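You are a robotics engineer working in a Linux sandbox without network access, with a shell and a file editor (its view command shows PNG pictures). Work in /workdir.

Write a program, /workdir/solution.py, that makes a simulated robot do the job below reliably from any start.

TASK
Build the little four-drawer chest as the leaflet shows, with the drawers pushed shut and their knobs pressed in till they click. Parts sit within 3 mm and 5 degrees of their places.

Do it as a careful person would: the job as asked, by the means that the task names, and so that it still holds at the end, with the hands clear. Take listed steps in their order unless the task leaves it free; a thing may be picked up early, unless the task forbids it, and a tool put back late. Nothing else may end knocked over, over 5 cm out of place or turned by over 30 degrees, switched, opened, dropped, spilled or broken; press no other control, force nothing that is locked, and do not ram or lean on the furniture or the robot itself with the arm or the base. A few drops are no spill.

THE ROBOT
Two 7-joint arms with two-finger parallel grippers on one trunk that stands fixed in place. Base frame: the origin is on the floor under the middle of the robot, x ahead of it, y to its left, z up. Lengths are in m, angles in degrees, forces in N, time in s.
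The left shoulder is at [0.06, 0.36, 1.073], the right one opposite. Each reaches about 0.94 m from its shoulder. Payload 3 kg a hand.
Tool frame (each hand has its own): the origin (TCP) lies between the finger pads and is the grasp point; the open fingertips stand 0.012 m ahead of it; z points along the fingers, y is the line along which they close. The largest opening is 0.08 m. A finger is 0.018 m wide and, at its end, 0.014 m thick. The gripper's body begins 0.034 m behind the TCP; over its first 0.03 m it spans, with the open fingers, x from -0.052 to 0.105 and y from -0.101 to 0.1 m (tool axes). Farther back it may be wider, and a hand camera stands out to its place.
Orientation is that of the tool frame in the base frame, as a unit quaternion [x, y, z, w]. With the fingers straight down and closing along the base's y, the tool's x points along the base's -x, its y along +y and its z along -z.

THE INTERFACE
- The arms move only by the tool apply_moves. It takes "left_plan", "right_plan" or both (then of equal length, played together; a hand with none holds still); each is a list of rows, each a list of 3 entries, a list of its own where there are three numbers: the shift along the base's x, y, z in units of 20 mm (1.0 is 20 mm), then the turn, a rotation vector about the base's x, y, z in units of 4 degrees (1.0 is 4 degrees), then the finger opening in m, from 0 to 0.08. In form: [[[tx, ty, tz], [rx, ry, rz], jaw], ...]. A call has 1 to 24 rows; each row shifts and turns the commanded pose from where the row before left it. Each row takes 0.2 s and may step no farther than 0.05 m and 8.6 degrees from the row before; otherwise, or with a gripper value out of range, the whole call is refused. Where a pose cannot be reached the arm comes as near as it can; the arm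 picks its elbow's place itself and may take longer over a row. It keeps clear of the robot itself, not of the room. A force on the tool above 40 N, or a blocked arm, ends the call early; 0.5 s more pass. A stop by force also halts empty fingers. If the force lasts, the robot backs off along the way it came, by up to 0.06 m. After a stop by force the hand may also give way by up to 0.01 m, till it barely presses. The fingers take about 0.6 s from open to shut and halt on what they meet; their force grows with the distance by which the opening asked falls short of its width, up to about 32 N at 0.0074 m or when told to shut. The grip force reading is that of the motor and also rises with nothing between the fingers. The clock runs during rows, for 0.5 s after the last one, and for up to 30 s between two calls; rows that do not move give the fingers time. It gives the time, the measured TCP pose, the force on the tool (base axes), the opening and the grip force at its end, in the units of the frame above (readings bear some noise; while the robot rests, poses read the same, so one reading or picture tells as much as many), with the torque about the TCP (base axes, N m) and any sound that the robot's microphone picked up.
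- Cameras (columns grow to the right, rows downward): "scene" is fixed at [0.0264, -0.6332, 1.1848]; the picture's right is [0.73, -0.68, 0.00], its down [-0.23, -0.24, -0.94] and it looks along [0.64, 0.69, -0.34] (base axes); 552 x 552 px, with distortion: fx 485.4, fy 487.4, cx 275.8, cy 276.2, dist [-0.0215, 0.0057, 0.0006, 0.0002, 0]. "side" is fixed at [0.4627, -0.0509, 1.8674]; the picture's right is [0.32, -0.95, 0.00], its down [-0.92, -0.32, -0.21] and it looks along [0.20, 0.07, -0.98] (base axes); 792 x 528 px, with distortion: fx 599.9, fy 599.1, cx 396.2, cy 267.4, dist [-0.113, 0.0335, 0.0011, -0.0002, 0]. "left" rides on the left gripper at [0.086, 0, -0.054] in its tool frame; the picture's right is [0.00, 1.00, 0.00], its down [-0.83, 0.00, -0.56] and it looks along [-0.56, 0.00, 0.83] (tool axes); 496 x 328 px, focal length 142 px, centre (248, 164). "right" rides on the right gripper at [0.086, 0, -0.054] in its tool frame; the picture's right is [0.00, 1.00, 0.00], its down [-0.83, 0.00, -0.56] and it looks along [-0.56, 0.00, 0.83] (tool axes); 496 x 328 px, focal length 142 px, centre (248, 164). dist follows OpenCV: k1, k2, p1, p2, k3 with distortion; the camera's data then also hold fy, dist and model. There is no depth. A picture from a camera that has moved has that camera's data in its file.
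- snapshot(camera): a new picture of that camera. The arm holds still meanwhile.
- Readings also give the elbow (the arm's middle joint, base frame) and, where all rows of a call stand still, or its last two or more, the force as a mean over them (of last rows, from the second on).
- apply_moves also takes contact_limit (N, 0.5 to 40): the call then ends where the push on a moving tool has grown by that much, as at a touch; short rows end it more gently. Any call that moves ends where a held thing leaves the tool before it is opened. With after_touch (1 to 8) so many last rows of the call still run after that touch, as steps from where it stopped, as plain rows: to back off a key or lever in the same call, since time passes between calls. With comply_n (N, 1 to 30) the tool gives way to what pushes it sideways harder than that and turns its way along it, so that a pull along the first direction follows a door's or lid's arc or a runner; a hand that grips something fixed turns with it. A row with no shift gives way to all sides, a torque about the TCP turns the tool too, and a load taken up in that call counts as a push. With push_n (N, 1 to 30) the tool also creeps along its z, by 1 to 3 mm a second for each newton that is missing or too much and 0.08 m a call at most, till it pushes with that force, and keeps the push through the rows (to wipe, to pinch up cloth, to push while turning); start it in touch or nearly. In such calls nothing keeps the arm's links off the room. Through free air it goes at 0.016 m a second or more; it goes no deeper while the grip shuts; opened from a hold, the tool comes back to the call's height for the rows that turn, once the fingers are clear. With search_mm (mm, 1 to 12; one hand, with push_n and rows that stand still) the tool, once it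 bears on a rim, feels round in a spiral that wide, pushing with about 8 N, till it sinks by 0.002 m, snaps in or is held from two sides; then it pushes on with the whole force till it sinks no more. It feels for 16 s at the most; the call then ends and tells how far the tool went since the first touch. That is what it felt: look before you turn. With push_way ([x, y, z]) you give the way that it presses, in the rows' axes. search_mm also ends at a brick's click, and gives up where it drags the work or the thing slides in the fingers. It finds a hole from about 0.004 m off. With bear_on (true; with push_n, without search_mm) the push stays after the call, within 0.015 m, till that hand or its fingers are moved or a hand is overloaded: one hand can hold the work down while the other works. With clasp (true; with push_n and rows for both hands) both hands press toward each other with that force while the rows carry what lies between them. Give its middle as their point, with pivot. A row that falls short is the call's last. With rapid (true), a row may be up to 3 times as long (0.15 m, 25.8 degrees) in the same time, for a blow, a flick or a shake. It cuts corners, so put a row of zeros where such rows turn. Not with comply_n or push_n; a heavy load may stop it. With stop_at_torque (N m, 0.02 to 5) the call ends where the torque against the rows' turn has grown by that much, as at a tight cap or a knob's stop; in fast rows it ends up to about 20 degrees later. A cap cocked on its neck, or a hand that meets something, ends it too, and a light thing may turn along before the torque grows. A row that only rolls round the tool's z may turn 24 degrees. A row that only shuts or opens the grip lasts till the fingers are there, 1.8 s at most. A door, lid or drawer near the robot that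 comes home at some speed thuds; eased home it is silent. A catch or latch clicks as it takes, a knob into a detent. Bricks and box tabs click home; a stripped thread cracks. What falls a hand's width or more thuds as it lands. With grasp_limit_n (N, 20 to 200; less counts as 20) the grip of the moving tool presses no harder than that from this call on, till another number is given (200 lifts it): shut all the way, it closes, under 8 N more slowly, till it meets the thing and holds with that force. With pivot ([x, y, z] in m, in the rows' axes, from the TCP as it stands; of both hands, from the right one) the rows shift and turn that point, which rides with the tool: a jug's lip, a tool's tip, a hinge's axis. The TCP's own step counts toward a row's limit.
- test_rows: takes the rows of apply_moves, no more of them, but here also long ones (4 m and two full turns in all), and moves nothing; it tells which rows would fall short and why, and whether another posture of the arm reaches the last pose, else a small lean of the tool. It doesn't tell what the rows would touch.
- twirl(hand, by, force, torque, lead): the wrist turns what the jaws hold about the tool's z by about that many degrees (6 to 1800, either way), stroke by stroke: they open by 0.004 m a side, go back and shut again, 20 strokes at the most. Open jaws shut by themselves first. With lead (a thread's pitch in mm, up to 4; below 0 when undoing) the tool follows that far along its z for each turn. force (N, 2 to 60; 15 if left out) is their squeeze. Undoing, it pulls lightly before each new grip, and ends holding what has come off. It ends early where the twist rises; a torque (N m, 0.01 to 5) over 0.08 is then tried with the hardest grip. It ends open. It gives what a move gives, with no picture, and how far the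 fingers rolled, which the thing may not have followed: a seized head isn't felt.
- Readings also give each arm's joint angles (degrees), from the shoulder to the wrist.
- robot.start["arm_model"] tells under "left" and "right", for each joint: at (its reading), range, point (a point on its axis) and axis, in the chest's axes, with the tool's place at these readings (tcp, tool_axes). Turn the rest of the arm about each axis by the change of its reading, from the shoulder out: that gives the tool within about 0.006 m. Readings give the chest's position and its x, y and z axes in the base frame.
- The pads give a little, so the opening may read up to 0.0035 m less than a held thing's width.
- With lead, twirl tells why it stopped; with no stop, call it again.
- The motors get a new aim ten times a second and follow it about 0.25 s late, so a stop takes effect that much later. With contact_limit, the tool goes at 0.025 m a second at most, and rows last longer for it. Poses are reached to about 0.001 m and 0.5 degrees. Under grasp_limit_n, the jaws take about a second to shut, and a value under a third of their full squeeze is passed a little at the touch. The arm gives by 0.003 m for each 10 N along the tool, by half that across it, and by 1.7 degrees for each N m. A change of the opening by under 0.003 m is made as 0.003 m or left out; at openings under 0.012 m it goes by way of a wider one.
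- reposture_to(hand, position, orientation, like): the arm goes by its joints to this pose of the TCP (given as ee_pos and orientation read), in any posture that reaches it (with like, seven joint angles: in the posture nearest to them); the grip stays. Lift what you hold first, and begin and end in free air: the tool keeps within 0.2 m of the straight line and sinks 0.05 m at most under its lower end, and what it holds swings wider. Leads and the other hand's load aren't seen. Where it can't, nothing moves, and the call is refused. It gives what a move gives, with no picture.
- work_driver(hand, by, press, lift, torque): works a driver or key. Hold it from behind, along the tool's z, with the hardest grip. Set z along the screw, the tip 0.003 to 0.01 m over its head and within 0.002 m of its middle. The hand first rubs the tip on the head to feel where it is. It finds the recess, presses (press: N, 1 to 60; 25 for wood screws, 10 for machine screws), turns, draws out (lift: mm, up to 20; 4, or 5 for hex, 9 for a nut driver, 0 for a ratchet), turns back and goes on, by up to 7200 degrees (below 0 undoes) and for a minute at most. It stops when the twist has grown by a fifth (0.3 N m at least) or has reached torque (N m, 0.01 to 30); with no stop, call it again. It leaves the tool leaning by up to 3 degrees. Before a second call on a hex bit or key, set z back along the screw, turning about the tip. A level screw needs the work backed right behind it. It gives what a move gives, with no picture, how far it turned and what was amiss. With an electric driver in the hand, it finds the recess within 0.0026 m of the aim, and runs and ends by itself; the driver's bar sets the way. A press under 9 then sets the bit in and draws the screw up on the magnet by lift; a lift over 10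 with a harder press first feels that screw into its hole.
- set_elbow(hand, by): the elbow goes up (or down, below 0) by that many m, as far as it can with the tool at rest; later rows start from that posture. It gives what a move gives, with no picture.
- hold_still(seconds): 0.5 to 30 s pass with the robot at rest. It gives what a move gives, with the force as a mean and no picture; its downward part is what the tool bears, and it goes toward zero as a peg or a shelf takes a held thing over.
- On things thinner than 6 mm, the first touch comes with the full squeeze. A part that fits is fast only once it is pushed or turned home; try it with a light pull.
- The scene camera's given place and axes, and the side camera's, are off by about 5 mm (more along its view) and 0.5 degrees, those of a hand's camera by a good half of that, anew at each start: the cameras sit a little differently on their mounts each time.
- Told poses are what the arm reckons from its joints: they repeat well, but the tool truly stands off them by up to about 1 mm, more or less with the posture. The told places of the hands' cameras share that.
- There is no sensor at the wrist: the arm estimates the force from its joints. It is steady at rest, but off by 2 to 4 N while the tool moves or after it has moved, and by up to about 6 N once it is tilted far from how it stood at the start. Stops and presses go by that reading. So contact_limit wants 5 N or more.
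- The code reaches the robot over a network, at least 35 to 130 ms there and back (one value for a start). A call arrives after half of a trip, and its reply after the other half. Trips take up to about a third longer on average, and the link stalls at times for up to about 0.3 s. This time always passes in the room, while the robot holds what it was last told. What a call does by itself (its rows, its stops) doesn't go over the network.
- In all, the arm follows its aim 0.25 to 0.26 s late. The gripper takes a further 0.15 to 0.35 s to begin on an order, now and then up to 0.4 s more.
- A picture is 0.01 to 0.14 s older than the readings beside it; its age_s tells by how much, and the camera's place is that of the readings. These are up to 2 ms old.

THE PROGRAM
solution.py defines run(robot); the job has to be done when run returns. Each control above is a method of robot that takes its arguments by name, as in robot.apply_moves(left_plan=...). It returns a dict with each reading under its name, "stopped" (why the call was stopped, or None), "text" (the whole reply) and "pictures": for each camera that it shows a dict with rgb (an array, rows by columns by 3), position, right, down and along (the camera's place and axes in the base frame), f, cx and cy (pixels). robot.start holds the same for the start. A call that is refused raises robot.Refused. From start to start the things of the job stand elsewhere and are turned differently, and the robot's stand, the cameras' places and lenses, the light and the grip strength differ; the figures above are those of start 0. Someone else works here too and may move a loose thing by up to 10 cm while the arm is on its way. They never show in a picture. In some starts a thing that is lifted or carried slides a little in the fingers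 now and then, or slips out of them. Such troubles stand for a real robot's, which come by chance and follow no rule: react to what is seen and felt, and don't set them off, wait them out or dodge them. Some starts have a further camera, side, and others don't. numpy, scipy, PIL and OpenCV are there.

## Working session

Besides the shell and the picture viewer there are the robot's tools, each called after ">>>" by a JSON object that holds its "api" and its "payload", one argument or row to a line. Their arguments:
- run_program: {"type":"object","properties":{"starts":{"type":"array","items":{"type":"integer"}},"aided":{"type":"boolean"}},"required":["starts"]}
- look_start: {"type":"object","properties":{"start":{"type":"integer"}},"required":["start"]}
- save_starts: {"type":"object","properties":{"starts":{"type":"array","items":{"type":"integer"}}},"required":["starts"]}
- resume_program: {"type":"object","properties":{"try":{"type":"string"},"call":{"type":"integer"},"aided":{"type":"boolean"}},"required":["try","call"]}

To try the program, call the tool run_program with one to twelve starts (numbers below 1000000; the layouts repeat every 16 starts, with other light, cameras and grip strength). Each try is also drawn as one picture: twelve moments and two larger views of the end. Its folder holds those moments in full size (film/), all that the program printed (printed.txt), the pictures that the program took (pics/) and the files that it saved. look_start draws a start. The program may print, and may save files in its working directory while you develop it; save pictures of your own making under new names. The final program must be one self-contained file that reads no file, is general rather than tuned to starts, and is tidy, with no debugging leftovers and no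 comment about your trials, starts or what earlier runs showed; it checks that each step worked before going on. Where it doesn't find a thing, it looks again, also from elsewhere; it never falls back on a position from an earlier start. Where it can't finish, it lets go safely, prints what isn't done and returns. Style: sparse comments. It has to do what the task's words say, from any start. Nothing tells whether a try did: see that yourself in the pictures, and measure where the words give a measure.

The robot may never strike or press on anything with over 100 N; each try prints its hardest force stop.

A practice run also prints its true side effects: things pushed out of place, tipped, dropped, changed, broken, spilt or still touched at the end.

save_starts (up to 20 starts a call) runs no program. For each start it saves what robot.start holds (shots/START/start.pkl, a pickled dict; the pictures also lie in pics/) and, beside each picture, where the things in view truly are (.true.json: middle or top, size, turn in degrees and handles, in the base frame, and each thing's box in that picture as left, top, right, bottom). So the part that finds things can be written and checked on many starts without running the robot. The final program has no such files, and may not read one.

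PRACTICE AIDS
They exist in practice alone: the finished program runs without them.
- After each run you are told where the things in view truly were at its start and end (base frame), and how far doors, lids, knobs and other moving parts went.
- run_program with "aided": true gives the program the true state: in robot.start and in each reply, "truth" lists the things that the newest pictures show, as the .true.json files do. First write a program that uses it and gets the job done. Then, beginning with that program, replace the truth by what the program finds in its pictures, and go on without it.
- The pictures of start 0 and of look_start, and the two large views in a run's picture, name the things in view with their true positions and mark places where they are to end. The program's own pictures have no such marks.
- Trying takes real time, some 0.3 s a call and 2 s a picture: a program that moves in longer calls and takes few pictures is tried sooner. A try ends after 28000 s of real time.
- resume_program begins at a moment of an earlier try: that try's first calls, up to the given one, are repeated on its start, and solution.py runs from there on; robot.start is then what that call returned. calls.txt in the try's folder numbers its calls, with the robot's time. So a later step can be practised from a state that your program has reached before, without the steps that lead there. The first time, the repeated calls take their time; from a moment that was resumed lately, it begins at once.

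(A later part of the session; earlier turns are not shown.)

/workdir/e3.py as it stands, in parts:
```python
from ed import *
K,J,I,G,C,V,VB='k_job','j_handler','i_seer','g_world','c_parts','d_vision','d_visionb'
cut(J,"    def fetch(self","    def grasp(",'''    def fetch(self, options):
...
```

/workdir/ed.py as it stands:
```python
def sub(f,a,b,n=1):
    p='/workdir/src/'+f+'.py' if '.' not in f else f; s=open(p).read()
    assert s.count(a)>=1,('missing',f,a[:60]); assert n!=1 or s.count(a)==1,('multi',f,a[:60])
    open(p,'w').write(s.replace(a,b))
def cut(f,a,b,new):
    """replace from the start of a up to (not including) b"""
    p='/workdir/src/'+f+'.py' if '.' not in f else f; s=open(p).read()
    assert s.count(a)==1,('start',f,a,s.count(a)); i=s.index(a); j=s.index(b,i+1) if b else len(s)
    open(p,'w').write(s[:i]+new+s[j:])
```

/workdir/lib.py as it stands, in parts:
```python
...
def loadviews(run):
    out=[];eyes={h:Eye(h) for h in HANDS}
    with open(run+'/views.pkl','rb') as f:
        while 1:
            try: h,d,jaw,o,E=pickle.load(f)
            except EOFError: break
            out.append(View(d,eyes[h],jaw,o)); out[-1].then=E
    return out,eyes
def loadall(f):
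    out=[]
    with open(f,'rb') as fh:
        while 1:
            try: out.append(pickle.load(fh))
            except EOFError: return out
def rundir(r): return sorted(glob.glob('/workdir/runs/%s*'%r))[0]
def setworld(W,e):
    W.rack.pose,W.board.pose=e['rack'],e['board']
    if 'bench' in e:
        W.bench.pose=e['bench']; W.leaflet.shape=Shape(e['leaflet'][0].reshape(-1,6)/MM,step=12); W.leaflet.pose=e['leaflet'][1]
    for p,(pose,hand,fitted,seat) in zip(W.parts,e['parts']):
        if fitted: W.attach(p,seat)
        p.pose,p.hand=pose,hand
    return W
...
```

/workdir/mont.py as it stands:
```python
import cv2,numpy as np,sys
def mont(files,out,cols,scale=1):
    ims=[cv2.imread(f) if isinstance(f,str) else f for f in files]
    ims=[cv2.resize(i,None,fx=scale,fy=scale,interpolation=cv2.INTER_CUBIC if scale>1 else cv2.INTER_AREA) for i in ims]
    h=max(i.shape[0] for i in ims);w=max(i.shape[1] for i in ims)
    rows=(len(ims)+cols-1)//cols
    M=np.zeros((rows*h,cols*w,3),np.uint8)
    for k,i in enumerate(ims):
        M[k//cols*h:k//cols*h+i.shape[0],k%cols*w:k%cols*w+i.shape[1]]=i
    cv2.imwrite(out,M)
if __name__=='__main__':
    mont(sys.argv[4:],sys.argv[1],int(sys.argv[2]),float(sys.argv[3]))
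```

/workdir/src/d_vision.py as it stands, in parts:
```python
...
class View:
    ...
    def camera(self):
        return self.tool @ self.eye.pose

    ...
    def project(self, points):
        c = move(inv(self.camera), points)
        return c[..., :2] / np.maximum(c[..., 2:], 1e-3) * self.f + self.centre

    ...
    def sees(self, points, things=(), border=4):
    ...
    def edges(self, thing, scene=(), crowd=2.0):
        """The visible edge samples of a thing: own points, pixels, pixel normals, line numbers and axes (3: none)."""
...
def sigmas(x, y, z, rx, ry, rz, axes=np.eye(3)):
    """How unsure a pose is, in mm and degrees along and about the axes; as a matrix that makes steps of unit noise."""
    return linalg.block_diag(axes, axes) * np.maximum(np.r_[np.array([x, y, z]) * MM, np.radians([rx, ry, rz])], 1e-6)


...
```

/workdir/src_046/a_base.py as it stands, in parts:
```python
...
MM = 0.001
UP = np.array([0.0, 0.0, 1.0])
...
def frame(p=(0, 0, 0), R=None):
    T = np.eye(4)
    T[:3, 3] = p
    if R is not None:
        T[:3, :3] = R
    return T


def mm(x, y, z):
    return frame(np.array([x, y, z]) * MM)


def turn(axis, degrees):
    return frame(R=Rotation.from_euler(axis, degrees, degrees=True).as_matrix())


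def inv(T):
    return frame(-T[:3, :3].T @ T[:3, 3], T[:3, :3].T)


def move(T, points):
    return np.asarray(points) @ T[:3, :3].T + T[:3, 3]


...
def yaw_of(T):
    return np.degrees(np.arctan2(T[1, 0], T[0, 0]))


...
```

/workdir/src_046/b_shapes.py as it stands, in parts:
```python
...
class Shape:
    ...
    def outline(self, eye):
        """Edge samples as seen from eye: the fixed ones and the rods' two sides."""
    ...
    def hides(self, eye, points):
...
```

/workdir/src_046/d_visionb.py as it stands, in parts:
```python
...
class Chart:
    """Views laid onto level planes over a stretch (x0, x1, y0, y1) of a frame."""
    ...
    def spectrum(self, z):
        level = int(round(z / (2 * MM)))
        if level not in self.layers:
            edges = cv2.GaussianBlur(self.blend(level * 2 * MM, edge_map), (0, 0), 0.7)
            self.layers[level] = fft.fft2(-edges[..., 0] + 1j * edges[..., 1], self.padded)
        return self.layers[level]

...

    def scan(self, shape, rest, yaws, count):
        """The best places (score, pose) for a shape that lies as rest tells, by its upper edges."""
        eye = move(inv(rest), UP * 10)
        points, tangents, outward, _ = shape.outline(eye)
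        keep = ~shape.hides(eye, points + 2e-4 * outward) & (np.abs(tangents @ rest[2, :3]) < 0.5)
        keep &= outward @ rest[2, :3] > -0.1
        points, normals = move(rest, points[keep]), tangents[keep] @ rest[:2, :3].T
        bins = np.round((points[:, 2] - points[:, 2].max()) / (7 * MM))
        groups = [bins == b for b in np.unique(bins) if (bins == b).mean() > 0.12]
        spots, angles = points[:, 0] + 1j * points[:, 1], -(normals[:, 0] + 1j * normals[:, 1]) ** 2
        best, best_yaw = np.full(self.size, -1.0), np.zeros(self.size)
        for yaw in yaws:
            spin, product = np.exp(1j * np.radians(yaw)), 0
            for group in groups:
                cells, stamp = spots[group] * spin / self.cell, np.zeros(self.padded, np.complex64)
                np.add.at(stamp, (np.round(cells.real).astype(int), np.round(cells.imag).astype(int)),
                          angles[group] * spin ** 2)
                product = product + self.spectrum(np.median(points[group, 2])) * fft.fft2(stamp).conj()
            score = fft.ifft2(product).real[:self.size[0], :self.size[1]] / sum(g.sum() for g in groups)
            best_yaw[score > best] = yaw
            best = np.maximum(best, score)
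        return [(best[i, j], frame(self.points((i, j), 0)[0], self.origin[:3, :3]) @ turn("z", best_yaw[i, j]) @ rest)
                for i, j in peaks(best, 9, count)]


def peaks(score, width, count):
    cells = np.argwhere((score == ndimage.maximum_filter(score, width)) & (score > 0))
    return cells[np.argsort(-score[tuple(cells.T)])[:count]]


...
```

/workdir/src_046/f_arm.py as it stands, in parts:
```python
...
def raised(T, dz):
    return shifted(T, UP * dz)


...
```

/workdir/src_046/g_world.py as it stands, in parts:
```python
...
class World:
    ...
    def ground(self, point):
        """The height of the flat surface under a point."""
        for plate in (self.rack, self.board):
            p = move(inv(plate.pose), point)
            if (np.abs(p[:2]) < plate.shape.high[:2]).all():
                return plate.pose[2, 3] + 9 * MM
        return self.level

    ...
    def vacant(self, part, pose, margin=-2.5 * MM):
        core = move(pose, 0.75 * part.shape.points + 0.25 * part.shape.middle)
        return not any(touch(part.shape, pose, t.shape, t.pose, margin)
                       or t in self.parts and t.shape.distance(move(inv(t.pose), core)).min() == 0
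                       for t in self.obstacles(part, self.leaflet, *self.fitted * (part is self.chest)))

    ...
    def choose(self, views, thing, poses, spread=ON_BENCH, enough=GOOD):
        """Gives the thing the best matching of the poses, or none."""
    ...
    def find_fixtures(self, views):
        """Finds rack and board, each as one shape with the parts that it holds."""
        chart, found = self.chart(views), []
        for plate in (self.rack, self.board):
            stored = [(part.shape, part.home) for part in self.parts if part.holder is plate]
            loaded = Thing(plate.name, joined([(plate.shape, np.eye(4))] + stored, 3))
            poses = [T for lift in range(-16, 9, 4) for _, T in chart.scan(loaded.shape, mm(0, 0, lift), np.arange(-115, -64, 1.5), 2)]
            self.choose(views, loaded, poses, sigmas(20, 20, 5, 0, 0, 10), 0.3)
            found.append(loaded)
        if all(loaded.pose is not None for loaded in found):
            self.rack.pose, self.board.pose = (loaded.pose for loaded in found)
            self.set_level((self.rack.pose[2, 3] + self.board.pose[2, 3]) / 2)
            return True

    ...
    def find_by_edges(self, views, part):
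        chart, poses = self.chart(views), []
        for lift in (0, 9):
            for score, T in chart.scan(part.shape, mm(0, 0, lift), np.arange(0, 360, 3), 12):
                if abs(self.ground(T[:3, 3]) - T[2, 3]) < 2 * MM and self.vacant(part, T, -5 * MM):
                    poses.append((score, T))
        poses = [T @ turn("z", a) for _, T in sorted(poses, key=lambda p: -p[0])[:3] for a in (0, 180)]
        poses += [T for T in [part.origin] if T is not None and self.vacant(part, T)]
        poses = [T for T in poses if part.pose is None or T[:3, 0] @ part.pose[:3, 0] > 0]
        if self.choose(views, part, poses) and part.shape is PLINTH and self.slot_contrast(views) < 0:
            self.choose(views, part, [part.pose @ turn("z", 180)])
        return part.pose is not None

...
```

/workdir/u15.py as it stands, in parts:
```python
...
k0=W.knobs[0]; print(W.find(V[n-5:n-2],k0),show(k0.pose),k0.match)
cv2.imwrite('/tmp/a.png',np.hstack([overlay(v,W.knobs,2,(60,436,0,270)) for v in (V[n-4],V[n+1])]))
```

>>> {"api": "run_program", "payload": {
  "starts": [0,2,7,9,12,14],
  "aided": true
}}

```text
start 0: the program ran to its end; ended at 355 s after 361 calls; force stops 0; side effects: none; picture: runs/047_start0/film.png
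truly, at the start (base frame, m): chest plinth middle [0.708, 0.043, 0.751], turned 106.0 degrees; left side panel middle [0.637, 0.421, 0.801], turned -92.0 degrees; right side panel middle [0.632, 0.297, 0.801], turned -92.0 degrees; middle panel middle [0.632, 0.359, 0.801], turned -92.0 degrees; back panel middle [0.641, 0.218, 0.797], turned -2.0 degrees; dowel middle [0.738, 0.23, 0.764], turned -51.0 degrees; dowel middle [0.643, 0.185, 0.764], turned 33.0 degrees; chest top middle [0.83, 0.371, 0.768], turned 32.0 degrees; small drawer middle [0.782, -0.121, 0.771], turned -90.0 degrees; small drawer middle [0.782, -0.194, 0.771], turned -90.0 degrees; small drawer middle [0.782, -0.267, 0.771], turned -90.0 degrees; small drawer middle [0.782, -0.34, 0.771], turned -90.0 degrees; drawer knob middle [0.656, -0.12, 0.758], turned -90.0 degrees; drawer knob middle [0.656, -0.193, 0.758], turned -90.0 degrees; drawer knob middle [0.656, -0.266, 0.758], turned -90.0 degrees; drawer knob middle [0.656, -0.339, 0.758], turned -90.0 degrees
truly, at the end (base frame, m): chest plinth middle [0.68, 0.066, 0.751], turned -92.0 degrees; left side panel middle [0.68, 0.068, 0.765], turned -76.0 degrees; right side panel middle [0.635, 0.296, 0.801], turned -92.0 degrees; middle panel middle [0.668, 0.082, 0.786], turned -89.0 degrees; back panel middle [0.683, 0.144, 0.783], turned -77.0 degrees; dowel middle [0.738, 0.23, 0.764], turned -51.0 degrees; dowel middle [0.64, 0.164, 0.744], turned -92.0 degrees; chest top middle [0.83, 0.371, 0.768], turned 32.0 degrees; small drawer middle [0.782, -0.121, 0.771], turned -90.0 degrees; small drawer middle [0.782, -0.194, 0.771], turned -90.0 degrees; small drawer middle [0.782, -0.267, 0.771], turned -90.0 degrees; small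 drawer middle [0.782, -0.34, 0.771], turned -90.0 degrees; drawer knob middle [0.656, -0.12, 0.758], turned -90.0 degrees; drawer knob middle [0.656, -0.193, 0.758], turned -90.0 degrees; drawer knob middle [0.656, -0.266, 0.758], turned -90.0 degrees; drawer knob middle [0.656, -0.339, 0.758], turned -90.0 degrees
_be15 ey64 g_p117 left side panel at [683. 133. 855.] [([0.68, 0.068, 0.765], -71.0, 90)]
right side panel at [644. 225. 863.] [([0.635, 0.296, 0.801], -92.0, 0)]
middle panel at [675.  73. 865.] [([0.663, 0.144, 0.814], -91.0, 0)]
back panel at [721.  75. 875.] [([0.683, 0.144, 0.783], -77.0, 85)]

start 2: the program ran to its end; ended at 398 s after 373 calls; force stops 0; side effects: none; picture: runs/047_start2/film.png
truly, at the start (base frame, m): chest plinth middle [0.829, 0.03, 0.751], turned 175.0 degrees; left side panel middle [0.638, 0.412, 0.801], turned -90.0 degrees; right side panel middle [0.638, 0.288, 0.801], turned -90.0 degrees; middle panel middle [0.635, 0.35, 0.801], turned -90.0 degrees; back panel middle [0.65, 0.21, 0.797], turned 0.0 degrees; dowel middle [0.656, 0.157, 0.755], turned 144.0 degrees; dowel middle [0.676, 0.13, 0.755], turned 128.0 degrees; chest top middle [0.815, 0.331, 0.768], turned 74.0 degrees; small drawer middle [0.782, -0.121, 0.771], turned -90.0 degrees; small drawer middle [0.782, -0.194, 0.771], turned -90.0 degrees; small drawer middle [0.782, -0.267, 0.771], turned -90.0 degrees; small drawer middle [0.782, -0.34, 0.771], turned -90.0 degrees; drawer knob middle [0.656, -0.12, 0.758], turned -90.0 degrees; drawer knob middle [0.656, -0.193, 0.758], turned -90.0 degrees; drawer knob middle [0.656, -0.266, 0.758], turned -90.0 degrees; drawer knob middle [0.656, -0.339, 0.758], turned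 -90.0 degrees
truly, at the end (base frame, m): chest plinth middle [0.681, 0.062, 0.751], turned -91.0 degrees; left side panel middle [0.684, 0.123, 0.806], turned -91.0 degrees; right side panel middle [0.614, 0.16, 0.799], turned -91.0 degrees; middle panel middle [0.658, 0.303, 0.767], turned -95.0 degrees; back panel middle [0.612, 0.169, 0.809], turned -91.0 degrees; dowel middle [0.699, -0.148, 0.764], turned 144.0 degrees; dowel middle [0.591, -0.111, 0.755], turned 128.0 degrees; chest top middle [0.815, 0.331, 0.768], turned 74.0 degrees; small drawer middle [0.782, -0.12, 0.771], turned -90.0 degrees; small drawer middle [0.782, -0.193, 0.771], turned -90.0 degrees; small drawer middle [0.782, -0.266, 0.771], turned -90.0 degrees; small drawer middle [0.782, -0.339, 0.771], turned -90.0 degrees; drawer knob middle [0.656, -0.12, 0.758], turned -90.0 degrees; drawer knob middle [0.656, -0.193, 0.758], turned -90.0 degrees; drawer knob middle [0.656, -0.266, 0.758], turned -90.0 degrees; drawer knob middle [0.656, -0.339, 0.758], turned -90.0 degrees
_be14 ey66 g_p191 right side panel at [661. 133. 874.] [([0.616, 0.194, 0.799], -90.0, 17)]
middle panel at [665. 144. 876.] [([0.658, 0.303, 0.767], -90.0, 90)]
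back panel at [703. 114. 875.] [([0.612, 0.169, 0.809], -91.0, 90)]

start 7: the program ran to its end; ended at 370 s after 382 calls; force stops 0; side effects: none; picture: runs/047_start7/film.png
truly, at the start (base frame, m): chest plinth middle [0.825, 0.044, 0.751], turned -88.0 degrees; left side panel middle [0.68, 0.422, 0.801], turned -90.0 degrees; right side panel middle [0.68, 0.298, 0.801], turned -90.0 degrees; middle panel middle [0.677, 0.36, 0.801], turned -90.0 degrees; back panel middle [0.692, 0.22, 0.797], turned 0.0 degrees; dowel middle [0.774, 0.16, 0.755], turned 43.0 degrees; dowel middle [0.686, 0.199, 0.764], turned -132.0 degrees; chest top middle [0.872, 0.327, 0.768], turned 174.0 degrees; small drawer middle [0.832, -0.121, 0.771], turned -90.0 degrees; small drawer middle [0.832, -0.194, 0.771], turned -90.0 degrees; small drawer middle [0.832, -0.267, 0.771], turned -90.0 degrees; small drawer middle [0.832, -0.34, 0.771], turned -90.0 degrees; drawer knob middle [0.706, -0.12, 0.758], turned -90.0 degrees; drawer knob middle [0.706, -0.193, 0.758], turned -90.0 degrees; drawer knob middle [0.706, -0.266, 0.758], turned -90.0 degrees; drawer knob middle [0.706, -0.339, 0.758], turned -90.0 degrees
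truly, at the end (base frame, m): chest plinth middle [0.731, 0.069, 0.751], turned -89.0 degrees; left side panel middle [0.756, 0.18, 0.78], turned -90.0 degrees; right side panel middle [0.73, -0.011, 0.771], turned 40.0 degrees; middle panel middle [0.682, 0.298, 0.772], turned -90.0 degrees; back panel middle [0.675, 0.075, 0.773], turned -164.0 degrees; dowel middle [0.642, -0.102, 0.755], turned 43.0 degrees; dowel middle [0.685, 0.207, 0.764], turned -133.0 degrees; chest top middle [0.872, 0.329, 0.768], turned 173.0 degrees; small drawer middle [0.832, -0.121, 0.771], turned -90.0 degrees; small drawer middle [0.832, -0.194, 0.771], turned -90.0 degrees; small drawer middle [0.832, -0.267, 0.771], turned -90.0 degrees; small drawer middle [0.832, -0.34, 0.771], turned -90.0 degrees; drawer knob middle [0.706, -0.12, 0.758], turned -90.0 degrees; drawer knob middle [0.706, -0.193, 0.758], turned -90.0 degrees; drawer knob middle [0.706, -0.266, 0.758], turned -90.0 degrees; drawer knob middle [0.706, -0.339, 0.758], turned -90.0 degrees
_be15 ey65 g_p140 left side panel at [734. 138. 867.] [([0.754, 0.172, 0.796], -95.0, 56)]
right side panel at [735.   2. 863.] [([0.728, 0.054, 0.814], -89.0, 0)]
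middle panel at [694. 267. 864.] [([0.681, 0.294, 0.772], -90.0, 73)]
back panel at [779.  71. 874.] [([0.675, 0.075, 0.773], -164.0, 99)]

start 9: the program ran to its end; ended at 371 s after 321 calls; force stops 0; side effects: none; picture: runs/047_start9/film.png
truly, at the start (base frame, m): chest plinth middle [0.828, 0.005, 0.751], turned 176.0 degrees; left side panel middle [0.695, 0.41, 0.801], turned -91.0 degrees; right side panel middle [0.693, 0.286, 0.801], turned -91.0 degrees; middle panel middle [0.691, 0.348, 0.801], turned -91.0 degrees; back panel middle [0.704, 0.208, 0.797], turned -1.0 degrees; dowel middle [0.79, 0.194, 0.764], turned 100.0 degrees; dowel middle [0.697, 0.024, 0.755], turned 153.0 degrees; chest top middle [0.864, 0.335, 0.768], turned -64.0 degrees; small drawer middle [0.832, -0.121, 0.771], turned -90.0 degrees; small drawer middle [0.832, -0.194, 0.771], turned -90.0 degrees; small drawer middle [0.832, -0.267, 0.771], turned -90.0 degrees; small drawer middle [0.832, -0.34, 0.771], turned -90.0 degrees; drawer knob middle [0.706, -0.12, 0.758], turned -90.0 degrees; drawer knob middle [0.706, -0.193, 0.758], turned -90.0 degrees; drawer knob middle [0.706, -0.266, 0.758], turned -90.0 degrees; drawer knob middle [0.706, -0.339, 0.758], turned -90.0 degrees
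truly, at the end (base frame, m): chest plinth middle [0.726, 0.07, 0.751], turned -90.0 degrees; left side panel middle [0.73, 0.129, 0.806], turned -90.0 degrees; right side panel middle [0.729, 0.006, 0.806], turned -90.0 degrees; middle panel middle [0.701, 0.274, 0.813], turned -91.0 degrees; back panel middle [0.737, 0.167, 0.789], turned 0.0 degrees; dowel middle [0.641, -0.108, 0.755], turned 151.0 degrees; chest top middle [0.864, 0.335, 0.768], turned -64.0 degrees; small drawer middle [0.832, -0.121, 0.771], turned -90.0 degrees; small drawer middle [0.832, -0.194, 0.771], turned -90.0 degrees; small drawer middle [0.832, -0.267, 0.771], turned -90.0 degrees; small drawer middle [0.832, -0.34, 0.771], turned -90.0 degrees; drawer knob middle [0.706, -0.12, 0.758], turned -90.0 degrees; drawer knob middle [0.706, -0.193, 0.758], turned -90.0 degrees; drawer knob middle [0.706, -0.266, 0.758], turned -90.0 degrees; drawer knob middle [0.706, -0.339, 0.758], turned -90.0 degrees; net curtain middle [0.501, 0.628, 1.41], its own corners [[0.393, 0.64, 0.91], [0.591, 0.635, 0.904], [0.613, 0.629, 1.905], [0.41, 0.628, 1.912]], 1% lying open
_be16 ey69 g_p176 middle panel at [707. 203. 875.] [([0.701, 0.274, 0.813], -91.0, 0)]
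back panel at [734. 155. 876.] [([0.737, 0.167, 0.789], 0.0, 36)]

start 12: the program ran to its end; ended at 298 s after 252 calls; force stops 0; side effects: none; picture: runs/047_start12/film.png
truly, at the start (base frame, m): chest plinth middle [0.754, -0.084, 0.751], turned -177.0 degrees; left side panel middle [0.638, 0.312, 0.801], turned -90.0 degrees; right side panel middle [0.638, 0.188, 0.801], turned -90.0 degrees; middle panel middle [0.635, 0.25, 0.801], turned -90.0 degrees; back panel middle [0.65, 0.11, 0.797], turned 0.0 degrees; dowel middle [0.838, 0.051, 0.755], turned -35.0 degrees; chest top middle [0.83, 0.247, 0.768], turned 11.0 degrees; small drawer middle [0.782, -0.221, 0.771], turned -90.0 degrees; small drawer middle [0.782, -0.294, 0.771], turned -90.0 degrees; small drawer middle [0.782, -0.367, 0.771], turned -90.0 degrees; small drawer middle [0.782, -0.44, 0.771], turned -90.0 degrees; drawer knob middle [0.656, -0.22, 0.758], turned -90.0 degrees; drawer knob middle [0.656, -0.293, 0.758], turned -90.0 degrees; drawer knob middle [0.656, -0.366, 0.758], turned -90.0 degrees; drawer knob middle [0.656, -0.439, 0.758], turned -90.0 degrees; panel rack middle [0.72, 0.215, 0.758], turned -90.0 degrees
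truly, at the end (base frame, m): chest plinth middle [0.677, -0.034, 0.751], turned -91.0 degrees; left side panel middle [0.682, 0.028, 0.806], turned -91.0 degrees; right side panel middle [0.679, -0.098, 0.806], turned -91.0 degrees; middle panel middle [0.656, 0.075, 0.807], turned -90.0 degrees; back panel middle [0.65, 0.112, 0.797], turned 0.0 degrees; dowel middle [0.591, -0.21, 0.755], turned -35.0 degrees; dowel middle [0.644, 0.134, 0.764], turned -6.0 degrees; chest top middle [0.83, 0.247, 0.768], turned 11.0 degrees; small drawer middle [0.782, -0.221, 0.771], turned -90.0 degrees; small drawer middle [0.782, -0.294, 0.771], turned -90.0 degrees; small drawer middle [0.782, -0.367, 0.771], turned -90.0 degrees; small drawer middle [0.782, -0.44, 0.771], turned -90.0 degrees; drawer knob middle [0.656, -0.22, 0.758], turned -90.0 degrees; drawer knob middle [0.656, -0.293, 0.758], turned -90.0 degrees; drawer knob middle [0.656, -0.366, 0.758], turned -90.0 degrees; drawer knob middle [0.656, -0.439, 0.758], turned -90.0 degrees
_be16 ey63 g_p149 middle panel at [670.  -9. 878.] [([0.655, 0.075, 0.807], -90.0, 37)]
Not finished: the fingers met something on their way to the back panel - not fitted: middle panel, back panel, dowel, dowel, top, drawer, drawer, drawer, drawer, knob, knob, knob, knob

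start 14: the program ran to its end; ended at 459 s after 411 calls; force stops 0; side effects: none; picture: runs/047_start14/film.png
truly, at the start (base frame, m): chest plinth middle [0.761, -0.018, 0.751], turned -100.0 degrees; left side panel middle [0.63, 0.371, 0.801], turned -89.0 degrees; right side panel middle [0.631, 0.247, 0.801], turned -89.0 degrees; middle panel middle [0.627, 0.309, 0.801], turned -89.0 degrees; back panel middle [0.644, 0.169, 0.797], turned 1.0 degrees; dowel middle [0.633, 0.095, 0.755], turned 133.0 degrees; dowel middle [0.661, 0.107, 0.755], turned -144.0 degrees; chest top middle [0.781, 0.306, 0.768], turned 89.0 degrees; small drawer middle [0.782, -0.171, 0.771], turned -90.0 degrees; small drawer middle [0.782, -0.244, 0.771], turned -90.0 degrees; small drawer middle [0.782, -0.317, 0.771], turned -90.0 degrees; small drawer middle [0.782, -0.39, 0.771], turned -90.0 degrees; drawer knob middle [0.656, -0.17, 0.758], turned -90.0 degrees; drawer knob middle [0.656, -0.243, 0.758], turned -90.0 degrees; drawer knob middle [0.656, -0.316, 0.758], turned -90.0 degrees; drawer knob middle [0.656, -0.389, 0.758], turned -90.0 degrees
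truly, at the end (base frame, m): chest plinth middle [0.681, 0.021, 0.751], turned -90.0 degrees; left side panel middle [0.684, 0.085, 0.806], turned -90.0 degrees; right side panel middle [0.67, 0.032, 0.814], turned -91.0 degrees; middle panel middle [0.635, 0.311, 0.772], turned -89.0 degrees; back panel middle [0.644, 0.169, 0.797], turned 1.0 degrees; dowel middle [0.7, -0.198, 0.764], turned 134.0 degrees; dowel middle [0.591, -0.163, 0.755], turned -144.0 degrees; chest top middle [0.781, 0.307, 0.768], turned 89.0 degrees; small drawer middle [0.782, -0.17, 0.771], turned -90.0 degrees; small drawer middle [0.782, -0.243, 0.771], turned -90.0 degrees; small drawer middle [0.782, -0.316, 0.771], turned -90.0 degrees; small drawer middle [0.782, -0.389, 0.771], turned -90.0 degrees; drawer knob middle [0.656, -0.17, 0.758], turned -90.0 degrees; drawer knob middle [0.656, -0.243, 0.758], turned -90.0 degrees; drawer knob middle [0.656, -0.316, 0.758], turned -90.0 degrees; drawer knob middle [0.656, -0.389, 0.758], turned -90.0 degrees
_be16 ey66 g_p187 right side panel at [683. -38. 875.] [([0.67, 0.032, 0.814], -91.0, 0)]
middle panel at [649. 187. 875.] [([0.635, 0.311, 0.772], -89.0, 74)]
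back panel at [658. 152. 875.] [([0.644, 0.169, 0.797], 1.0, 0)]
```

```bash
cd /workdir && cat > w12.py <<'E'
from lib import *
ims=[]
for d in sorted(glob.glob('runs/047*')):
    V,_=loadviews(d)
    for k,n0,n1,last,t in loadall(d+'/drops.pkl'):
        c=np.array(t[0]['centre']); 
        def q(v):
            u=v.project(c[None])[0]; return np.hypot(*(u-(248,130)))/142*0.15+np.linalg.norm(v.camera[:3,3]-c)*(1 if v.sees(c[None]+0.03*UP)[0] else 2)
        v=min(V[n0:n1],key=q); u=v.project(c[None])[0]; 
        im=cv2.getRectSubPix(v.rgb,(150,120),tuple(map(float,u)))
        im=np.ascontiguousarray(cv2.resize(np.clip(255*(im/255)**0.7,0,255).astype(np.uint8)[::-1,::-1,::-1],None,fx=2,fy=2,interpolation=cv2.INTER_CUBIC))
        cv2.putText(im,'%s k%d t%s'%(d.split('start')[1],k,t[0].get('tilt')),(4,16),0,0.55,(0,255,255),1); cv2.circle(im,(150,120),3,(255,255,0),-1); ims.append(im)
while len(ims)%6: ims.append(0*ims[0])
cv2.imwrite('/tmp/a.png',np.vstack([np.hstack(ims[i:i+6]) for i in range(0,len(ims),6)]))
E
python3 w12.py
```

```text
(no output)
```

View /tmp/a.png

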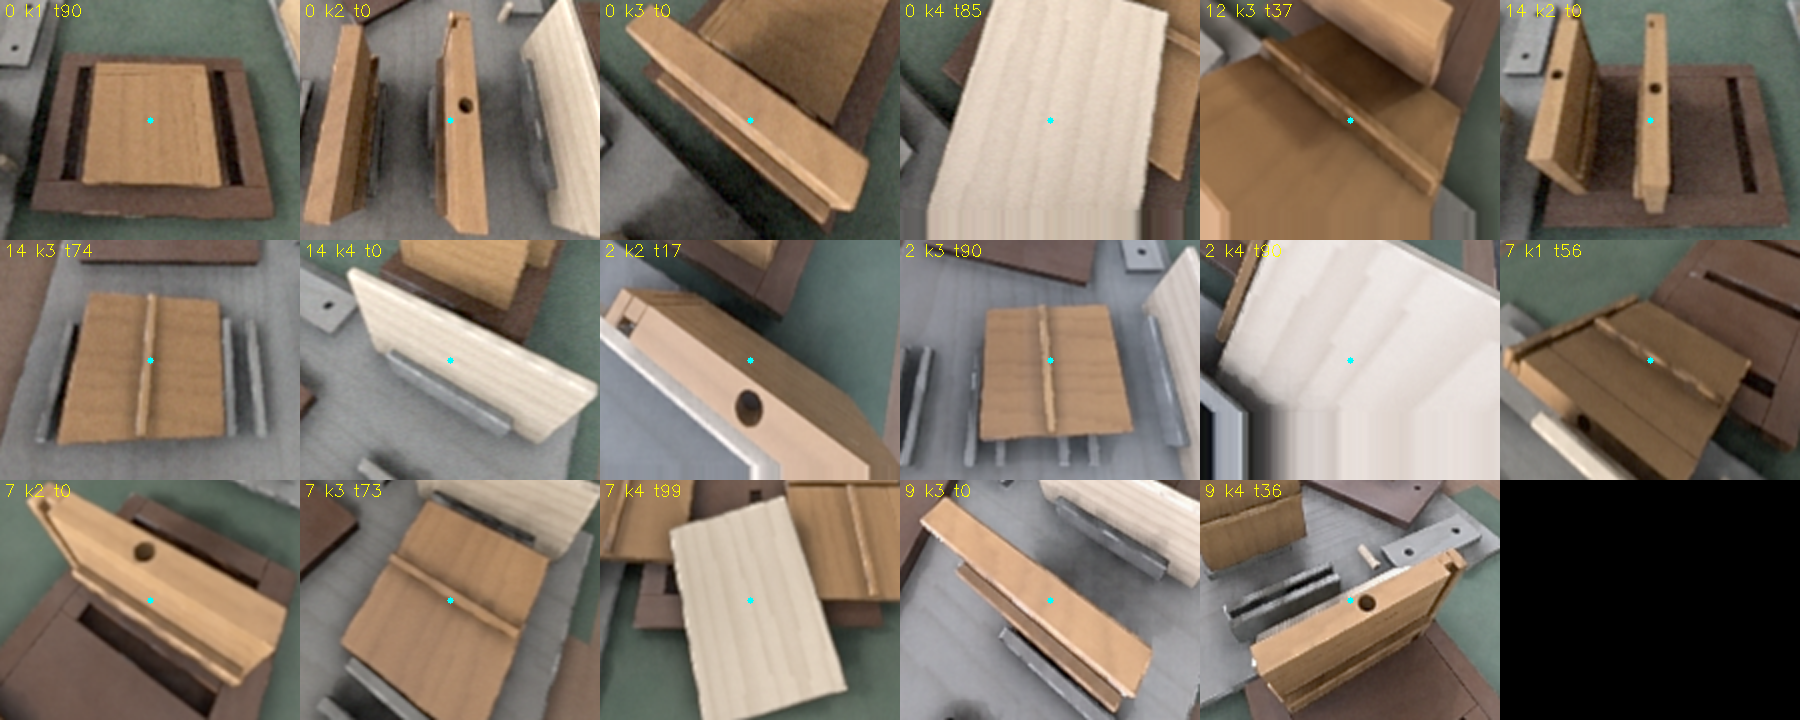

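```bash
cd /workdir && cat > /tmp/e.py <<'E'
import sys; sys.path.insert(0,'/workdir')
from ed import *
cut('d_visionb','    def scan(self','def peaks','''    def scan(self, shape, rest, yaws, lifts, count):
        """For each lift, the best places (score, pose) for a shape that lies as rest tells, by its upper edges."""
        eye = move(inv(rest), UP * 10)
        points, tangents, outward, _ = shape.outline(eye)
        keep = ~shape.hides(eye, points + 2e-4 * outward) & (np.abs(tangents @ rest[2, :3]) < 0.5)
        keep &= outward @ rest[2, :3] > -0.1
        points, normals = move(rest, points[keep]), tangents[keep] @ rest[:2, :3].T
        bins = np.round((points[:, 2] - points[:, 2].max()) / (7 * MM))
        groups = [bins == b for b in np.unique(bins) if (bins == b).mean() > 0.12]
        spots, angles = points[:, 0] + 1j * points[:, 1], -(normals[:, 0] + 1j * normals[:, 1]) ** 2
        layers = np.array([[self.spectrum(np.median(points[group, 2]) + lift) for lift in lifts] for group in groups])
        best, best_yaw = np.zeros((2, len(lifts), *self.size), np.float32)
        for yaw in yaws if groups else ():
            spin, product = np.exp(1j * np.radians(yaw)), 0
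            for group, layer in zip(groups, layers):
                cells, stamp = spots[group] * spin / self.cell, np.zeros(self.padded, np.complex64)
                np.add.at(stamp, (np.round(cells.real).astype(int), np.round(cells.imag).astype(int)),
                          angles[group] * spin ** 2)
                product = product + layer * fft.fft2(stamp).conj()
            score = fft.ifft2(product).real[:, :self.size[0], :self.size[1]] / float(np.sum(groups))
            best_yaw[score > best] = yaw
            best = np.maximum(best, score)
        return [(best[k, i, j], frame(self.points((i, j), lift)[0], self.origin[:3, :3]) @ turn("z", best_yaw[k, i, j]) @ rest)
                for k, lift in enumerate(lifts) for i, j in peaks(best[k], 9, count)]


''')
sub('g_world','''            poses = [T for lift in range(-16, 9, 4) for _, T in chart.scan(loaded.shape, mm(0, 0, lift), np.arange(-115, -64, 1.5), 2)]
            self.choose(views, loaded, poses, sigmas(20, 20, 5, 0, 0, 10), 0.3)
''','''            places = chart.scan(loaded.shape, np.eye(4), np.arange(-115, -64, 1.5), np.arange(-16, 9, 4) * MM, 2)
            self.choose(views, loaded, [T for _, T in places], sigmas(20, 20, 5, 0, 0, 10), 0.3)
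''')
sub('g_world','''        chart, poses = self.chart(views), []
        for lift in (0, 9):
            for score, T in chart.scan(part.shape, mm(0, 0, lift), np.arange(0, 360, 3), 12):
                if abs(self.ground(T[:3, 3]) - T[2, 3]) < 2 * MM and self.vacant(part, T, -5 * MM):
                    poses.append((score, T))
        poses = [T @ turn("z", a) for _, T in sorted(poses, key=lambda p: -p[0])[:3] for a in (0, 180)]
''','''        places = self.chart(views).scan(part.shape, np.eye(4), np.arange(0, 360, 3), (0, 0.009), 12)
        poses = [T for _, T in sorted(places, key=lambda place: -place[0])
                 if abs(self.ground(T[:3, 3]) - T[2, 3]) < 2 * MM and self.vacant(part, T, -5 * MM)]
        poses = [T @ turn("z", a) for T in poses[:3] for a in (0, 180)]
''')
E
python3 /tmp/e.py; cat > fl.py <<'E'
"""cases of fallen parts"""
from lib import *
def cases():
    for d in sorted(glob.glob('runs/047*')):
        V,_=loadviews(d); T=[e for e in loadall(d+'/troubles.pkl') if e['msg'].startswith('dropped')]
        for (k,n0,n1,last,t),e in zip(loadall(d+'/drops.pkl'),T):
            yield '%s.%d'%(d.split('start')[1],k),e,k,V[n0:n1],last,np.array(t[0]['centre']),t[0].get('tilt')
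    for r,a,b in (('040_start47',39,53),('033_start27',27,41)):
        d=rundir(r); V,_=loadviews(d); e=[e for e in loadall(d+'/troubles.pkl') if 'panel slipped' in e['msg']][0]
        yield r[4:],e,1,V[a:b],e['parts'][1][0],None,None
def world_of(e,views):
    W=setworld(World(),e)
    for v in views: v.eye.pose=v.then
    return W
E
cat > f1.py <<'E'
from fl import *
import time,sys
def candidates(W,views,part,last):
    x,y,_=move(inv(W.bench.pose)@last,part.shape.middle)
    others=[t for t in W.scene if t is not part]
    chart=Chart(views,W.bench.pose,(-0.04,0.36,y-0.22,y+0.26),2.5*MM,others)
    yaw=yaw_of(inv(W.bench.pose)@last); out=[]
    for ax,tilt in [('x',0)]+[(ax,t) for ax in 'xy' for t in np.r_[-100:0:10,10:101:10]]:
        rest=turn(ax,tilt)@frame(-part.shape.middle); rest=raised(rest,-move(rest,part.shape.points)[:,2].min())
        out+=[(s,T,ax,tilt) for s,T in chart.scan(part.shape,rest,yaw+np.arange(-90,90,3),np.arange(2,40,6)*MM,2)]
    return sorted(out,key=lambda o:-o[0])
res={}
for i,(name,e,k,views,last,c,tilt) in enumerate(cases()):
    if i%2!=int(sys.argv[1]): continue
    W=world_of(e,views); part=W.parts[k]; part.pose=None; t=time.time()
    C=candidates(W,views,part,last); t1=time.time()-t
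    C=[o for o in C if W.vacant(part,o[1],-5*MM)]
    res[name]=C
    d=[np.linalg.norm(move(o[1],part.shape.middle)-c)*1e3 if c is not None else 0 for o in C]
    print(name,tilt,'%.0fs %.0fs'%(t1,time.time()-t-t1),len(C),'ranks',[j for j,x in enumerate(d) if x<8][:4],[(round(float(o[0]),2),o[2],int(o[3]),round(x)) for o,x in zip(C[:3],d)],flush=True)
pickle.dump(res,open('/tmp/cand%s.pkl'%sys.argv[1],'wb'))
E
export OMP_NUM_THREADS=1; time (python3 f1.py 0 > /tmp/s0.txt 2>&1 & python3 f1.py 1 > /tmp/s1.txt 2>&1; wait); cat /tmp/s0.txt /tmp/s1.txt | cut -c1-200
```

```text
0.1 90 19s 0s 234 ranks [0, 2] [(0.56, 'y', 100, 6), (0.55, 'y', 50, 105), (0.54, 'y', 80, 6)]
0.3 0 17s 0s 302 ranks [16, 20, 25, 28] [(0.56, 'x', 60, 38), (0.55, 'x', -60, 40), (0.55, 'x', -50, 40)]
12.3 37 18s 0s 93 ranks [] [(0.59, 'x', 50, 244), (0.58, 'x', 50, 247), (0.56, 'x', 50, 261)]
14.3 74 17s 0s 101 ranks [4, 8, 9, 11] [(0.48, 'y', 40, 112), (0.48, 'x', -40, 104), (0.47, 'x', -40, 73)]
2.2 17 15s 0s 125 ranks [19] [(0.54, 'y', -40, 185), (0.5, 'y', -40, 284), (0.5, 'y', -40, 285)]
2.4 90 14s 0s 348 ranks [] [(0.68, 'y', -50, 113), (0.65, 'y', -60, 66), (0.65, 'y', -60, 58)]
7.2 0 16s 1s 363 ranks [33, 73, 83, 101] [(0.54, 'y', -40, 161), (0.53, 'y', -40, 160), (0.52, 'x', -50, 129)]
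7.4 99 14s 0s 467 ranks [134, 135, 136, 137] [(0.72, 'y', -60, 95), (0.72, 'y', -50, 153), (0.72, 'y', -50, 73)]
9.4 36 16s 0s 374 ranks [] [(0.69, 'y', -50, 213), (0.69, 'y', -50, 215), (0.68, 'y', -50, 213)]
start27 None 19s 0s 190 ranks [0, 1, 2, 3] [(0.45, 'y', 50, 0), (0.45, 'y', 40, 0), (0.44, 'y', 40, 0)]
0.2 0 19s 0s 272 ranks [46, 59, 62, 63] [(0.57, 'y', -50, 29), (0.57, 'y', -40, 108), (0.56, 'y', -80, 235)]
0.4 85 16s 0s 465 ranks [321, 323, 326, 341] [(0.74, 'y', 50, 108), (0.72, 'y', -50, 108), (0.71, 'y', 50, 103)]
14.2 0 19s 0s 107 ranks [] [(0.52, 'y', -40, 148), (0.51, 'y', -40, 148), (0.44, 'x', -20, 173)]
14.4 0 16s 0s 318 ranks [12, 14, 43] [(0.72, 'y', 40, 101), (0.7, 'x', 40, 30), (0.68, 'y', 40, 105)]
2.3 90 15s 0s 122 ranks [6, 7] [(0.63, 'x', 50, 365), (0.62, 'x', 50, 382), (0.62, 'x', 50, 371)]
7.1 56 15s 0s 196 ranks [37, 71, 148, 169] [(0.54, 'y', 40, 214), (0.53, 'y', 40, 214), (0.53, 'y', 40, 229)]
7.3 73 15s 0s 300 ranks [16, 23, 44, 49] [(0.59, 'x', 50, 240), (0.55, 'x', 50, 242), (0.55, 'x', 60, 229)]
9.3 0 15s 0s 159 ranks [13, 16, 21, 25] [(0.56, 'x', 50, 38), (0.54, 'x', 50, 30), (0.53, 'x', -50, 41)]
start47 None 19s 0s 191 ranks [0, 1, 2, 3] [(0.52, 'y', 40, 0), (0.5, 'y', 60, 0), (0.5, 'y', 40, 0)]
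real	2m50.068s
user	5m18.603s
sys	0m1.966s
```

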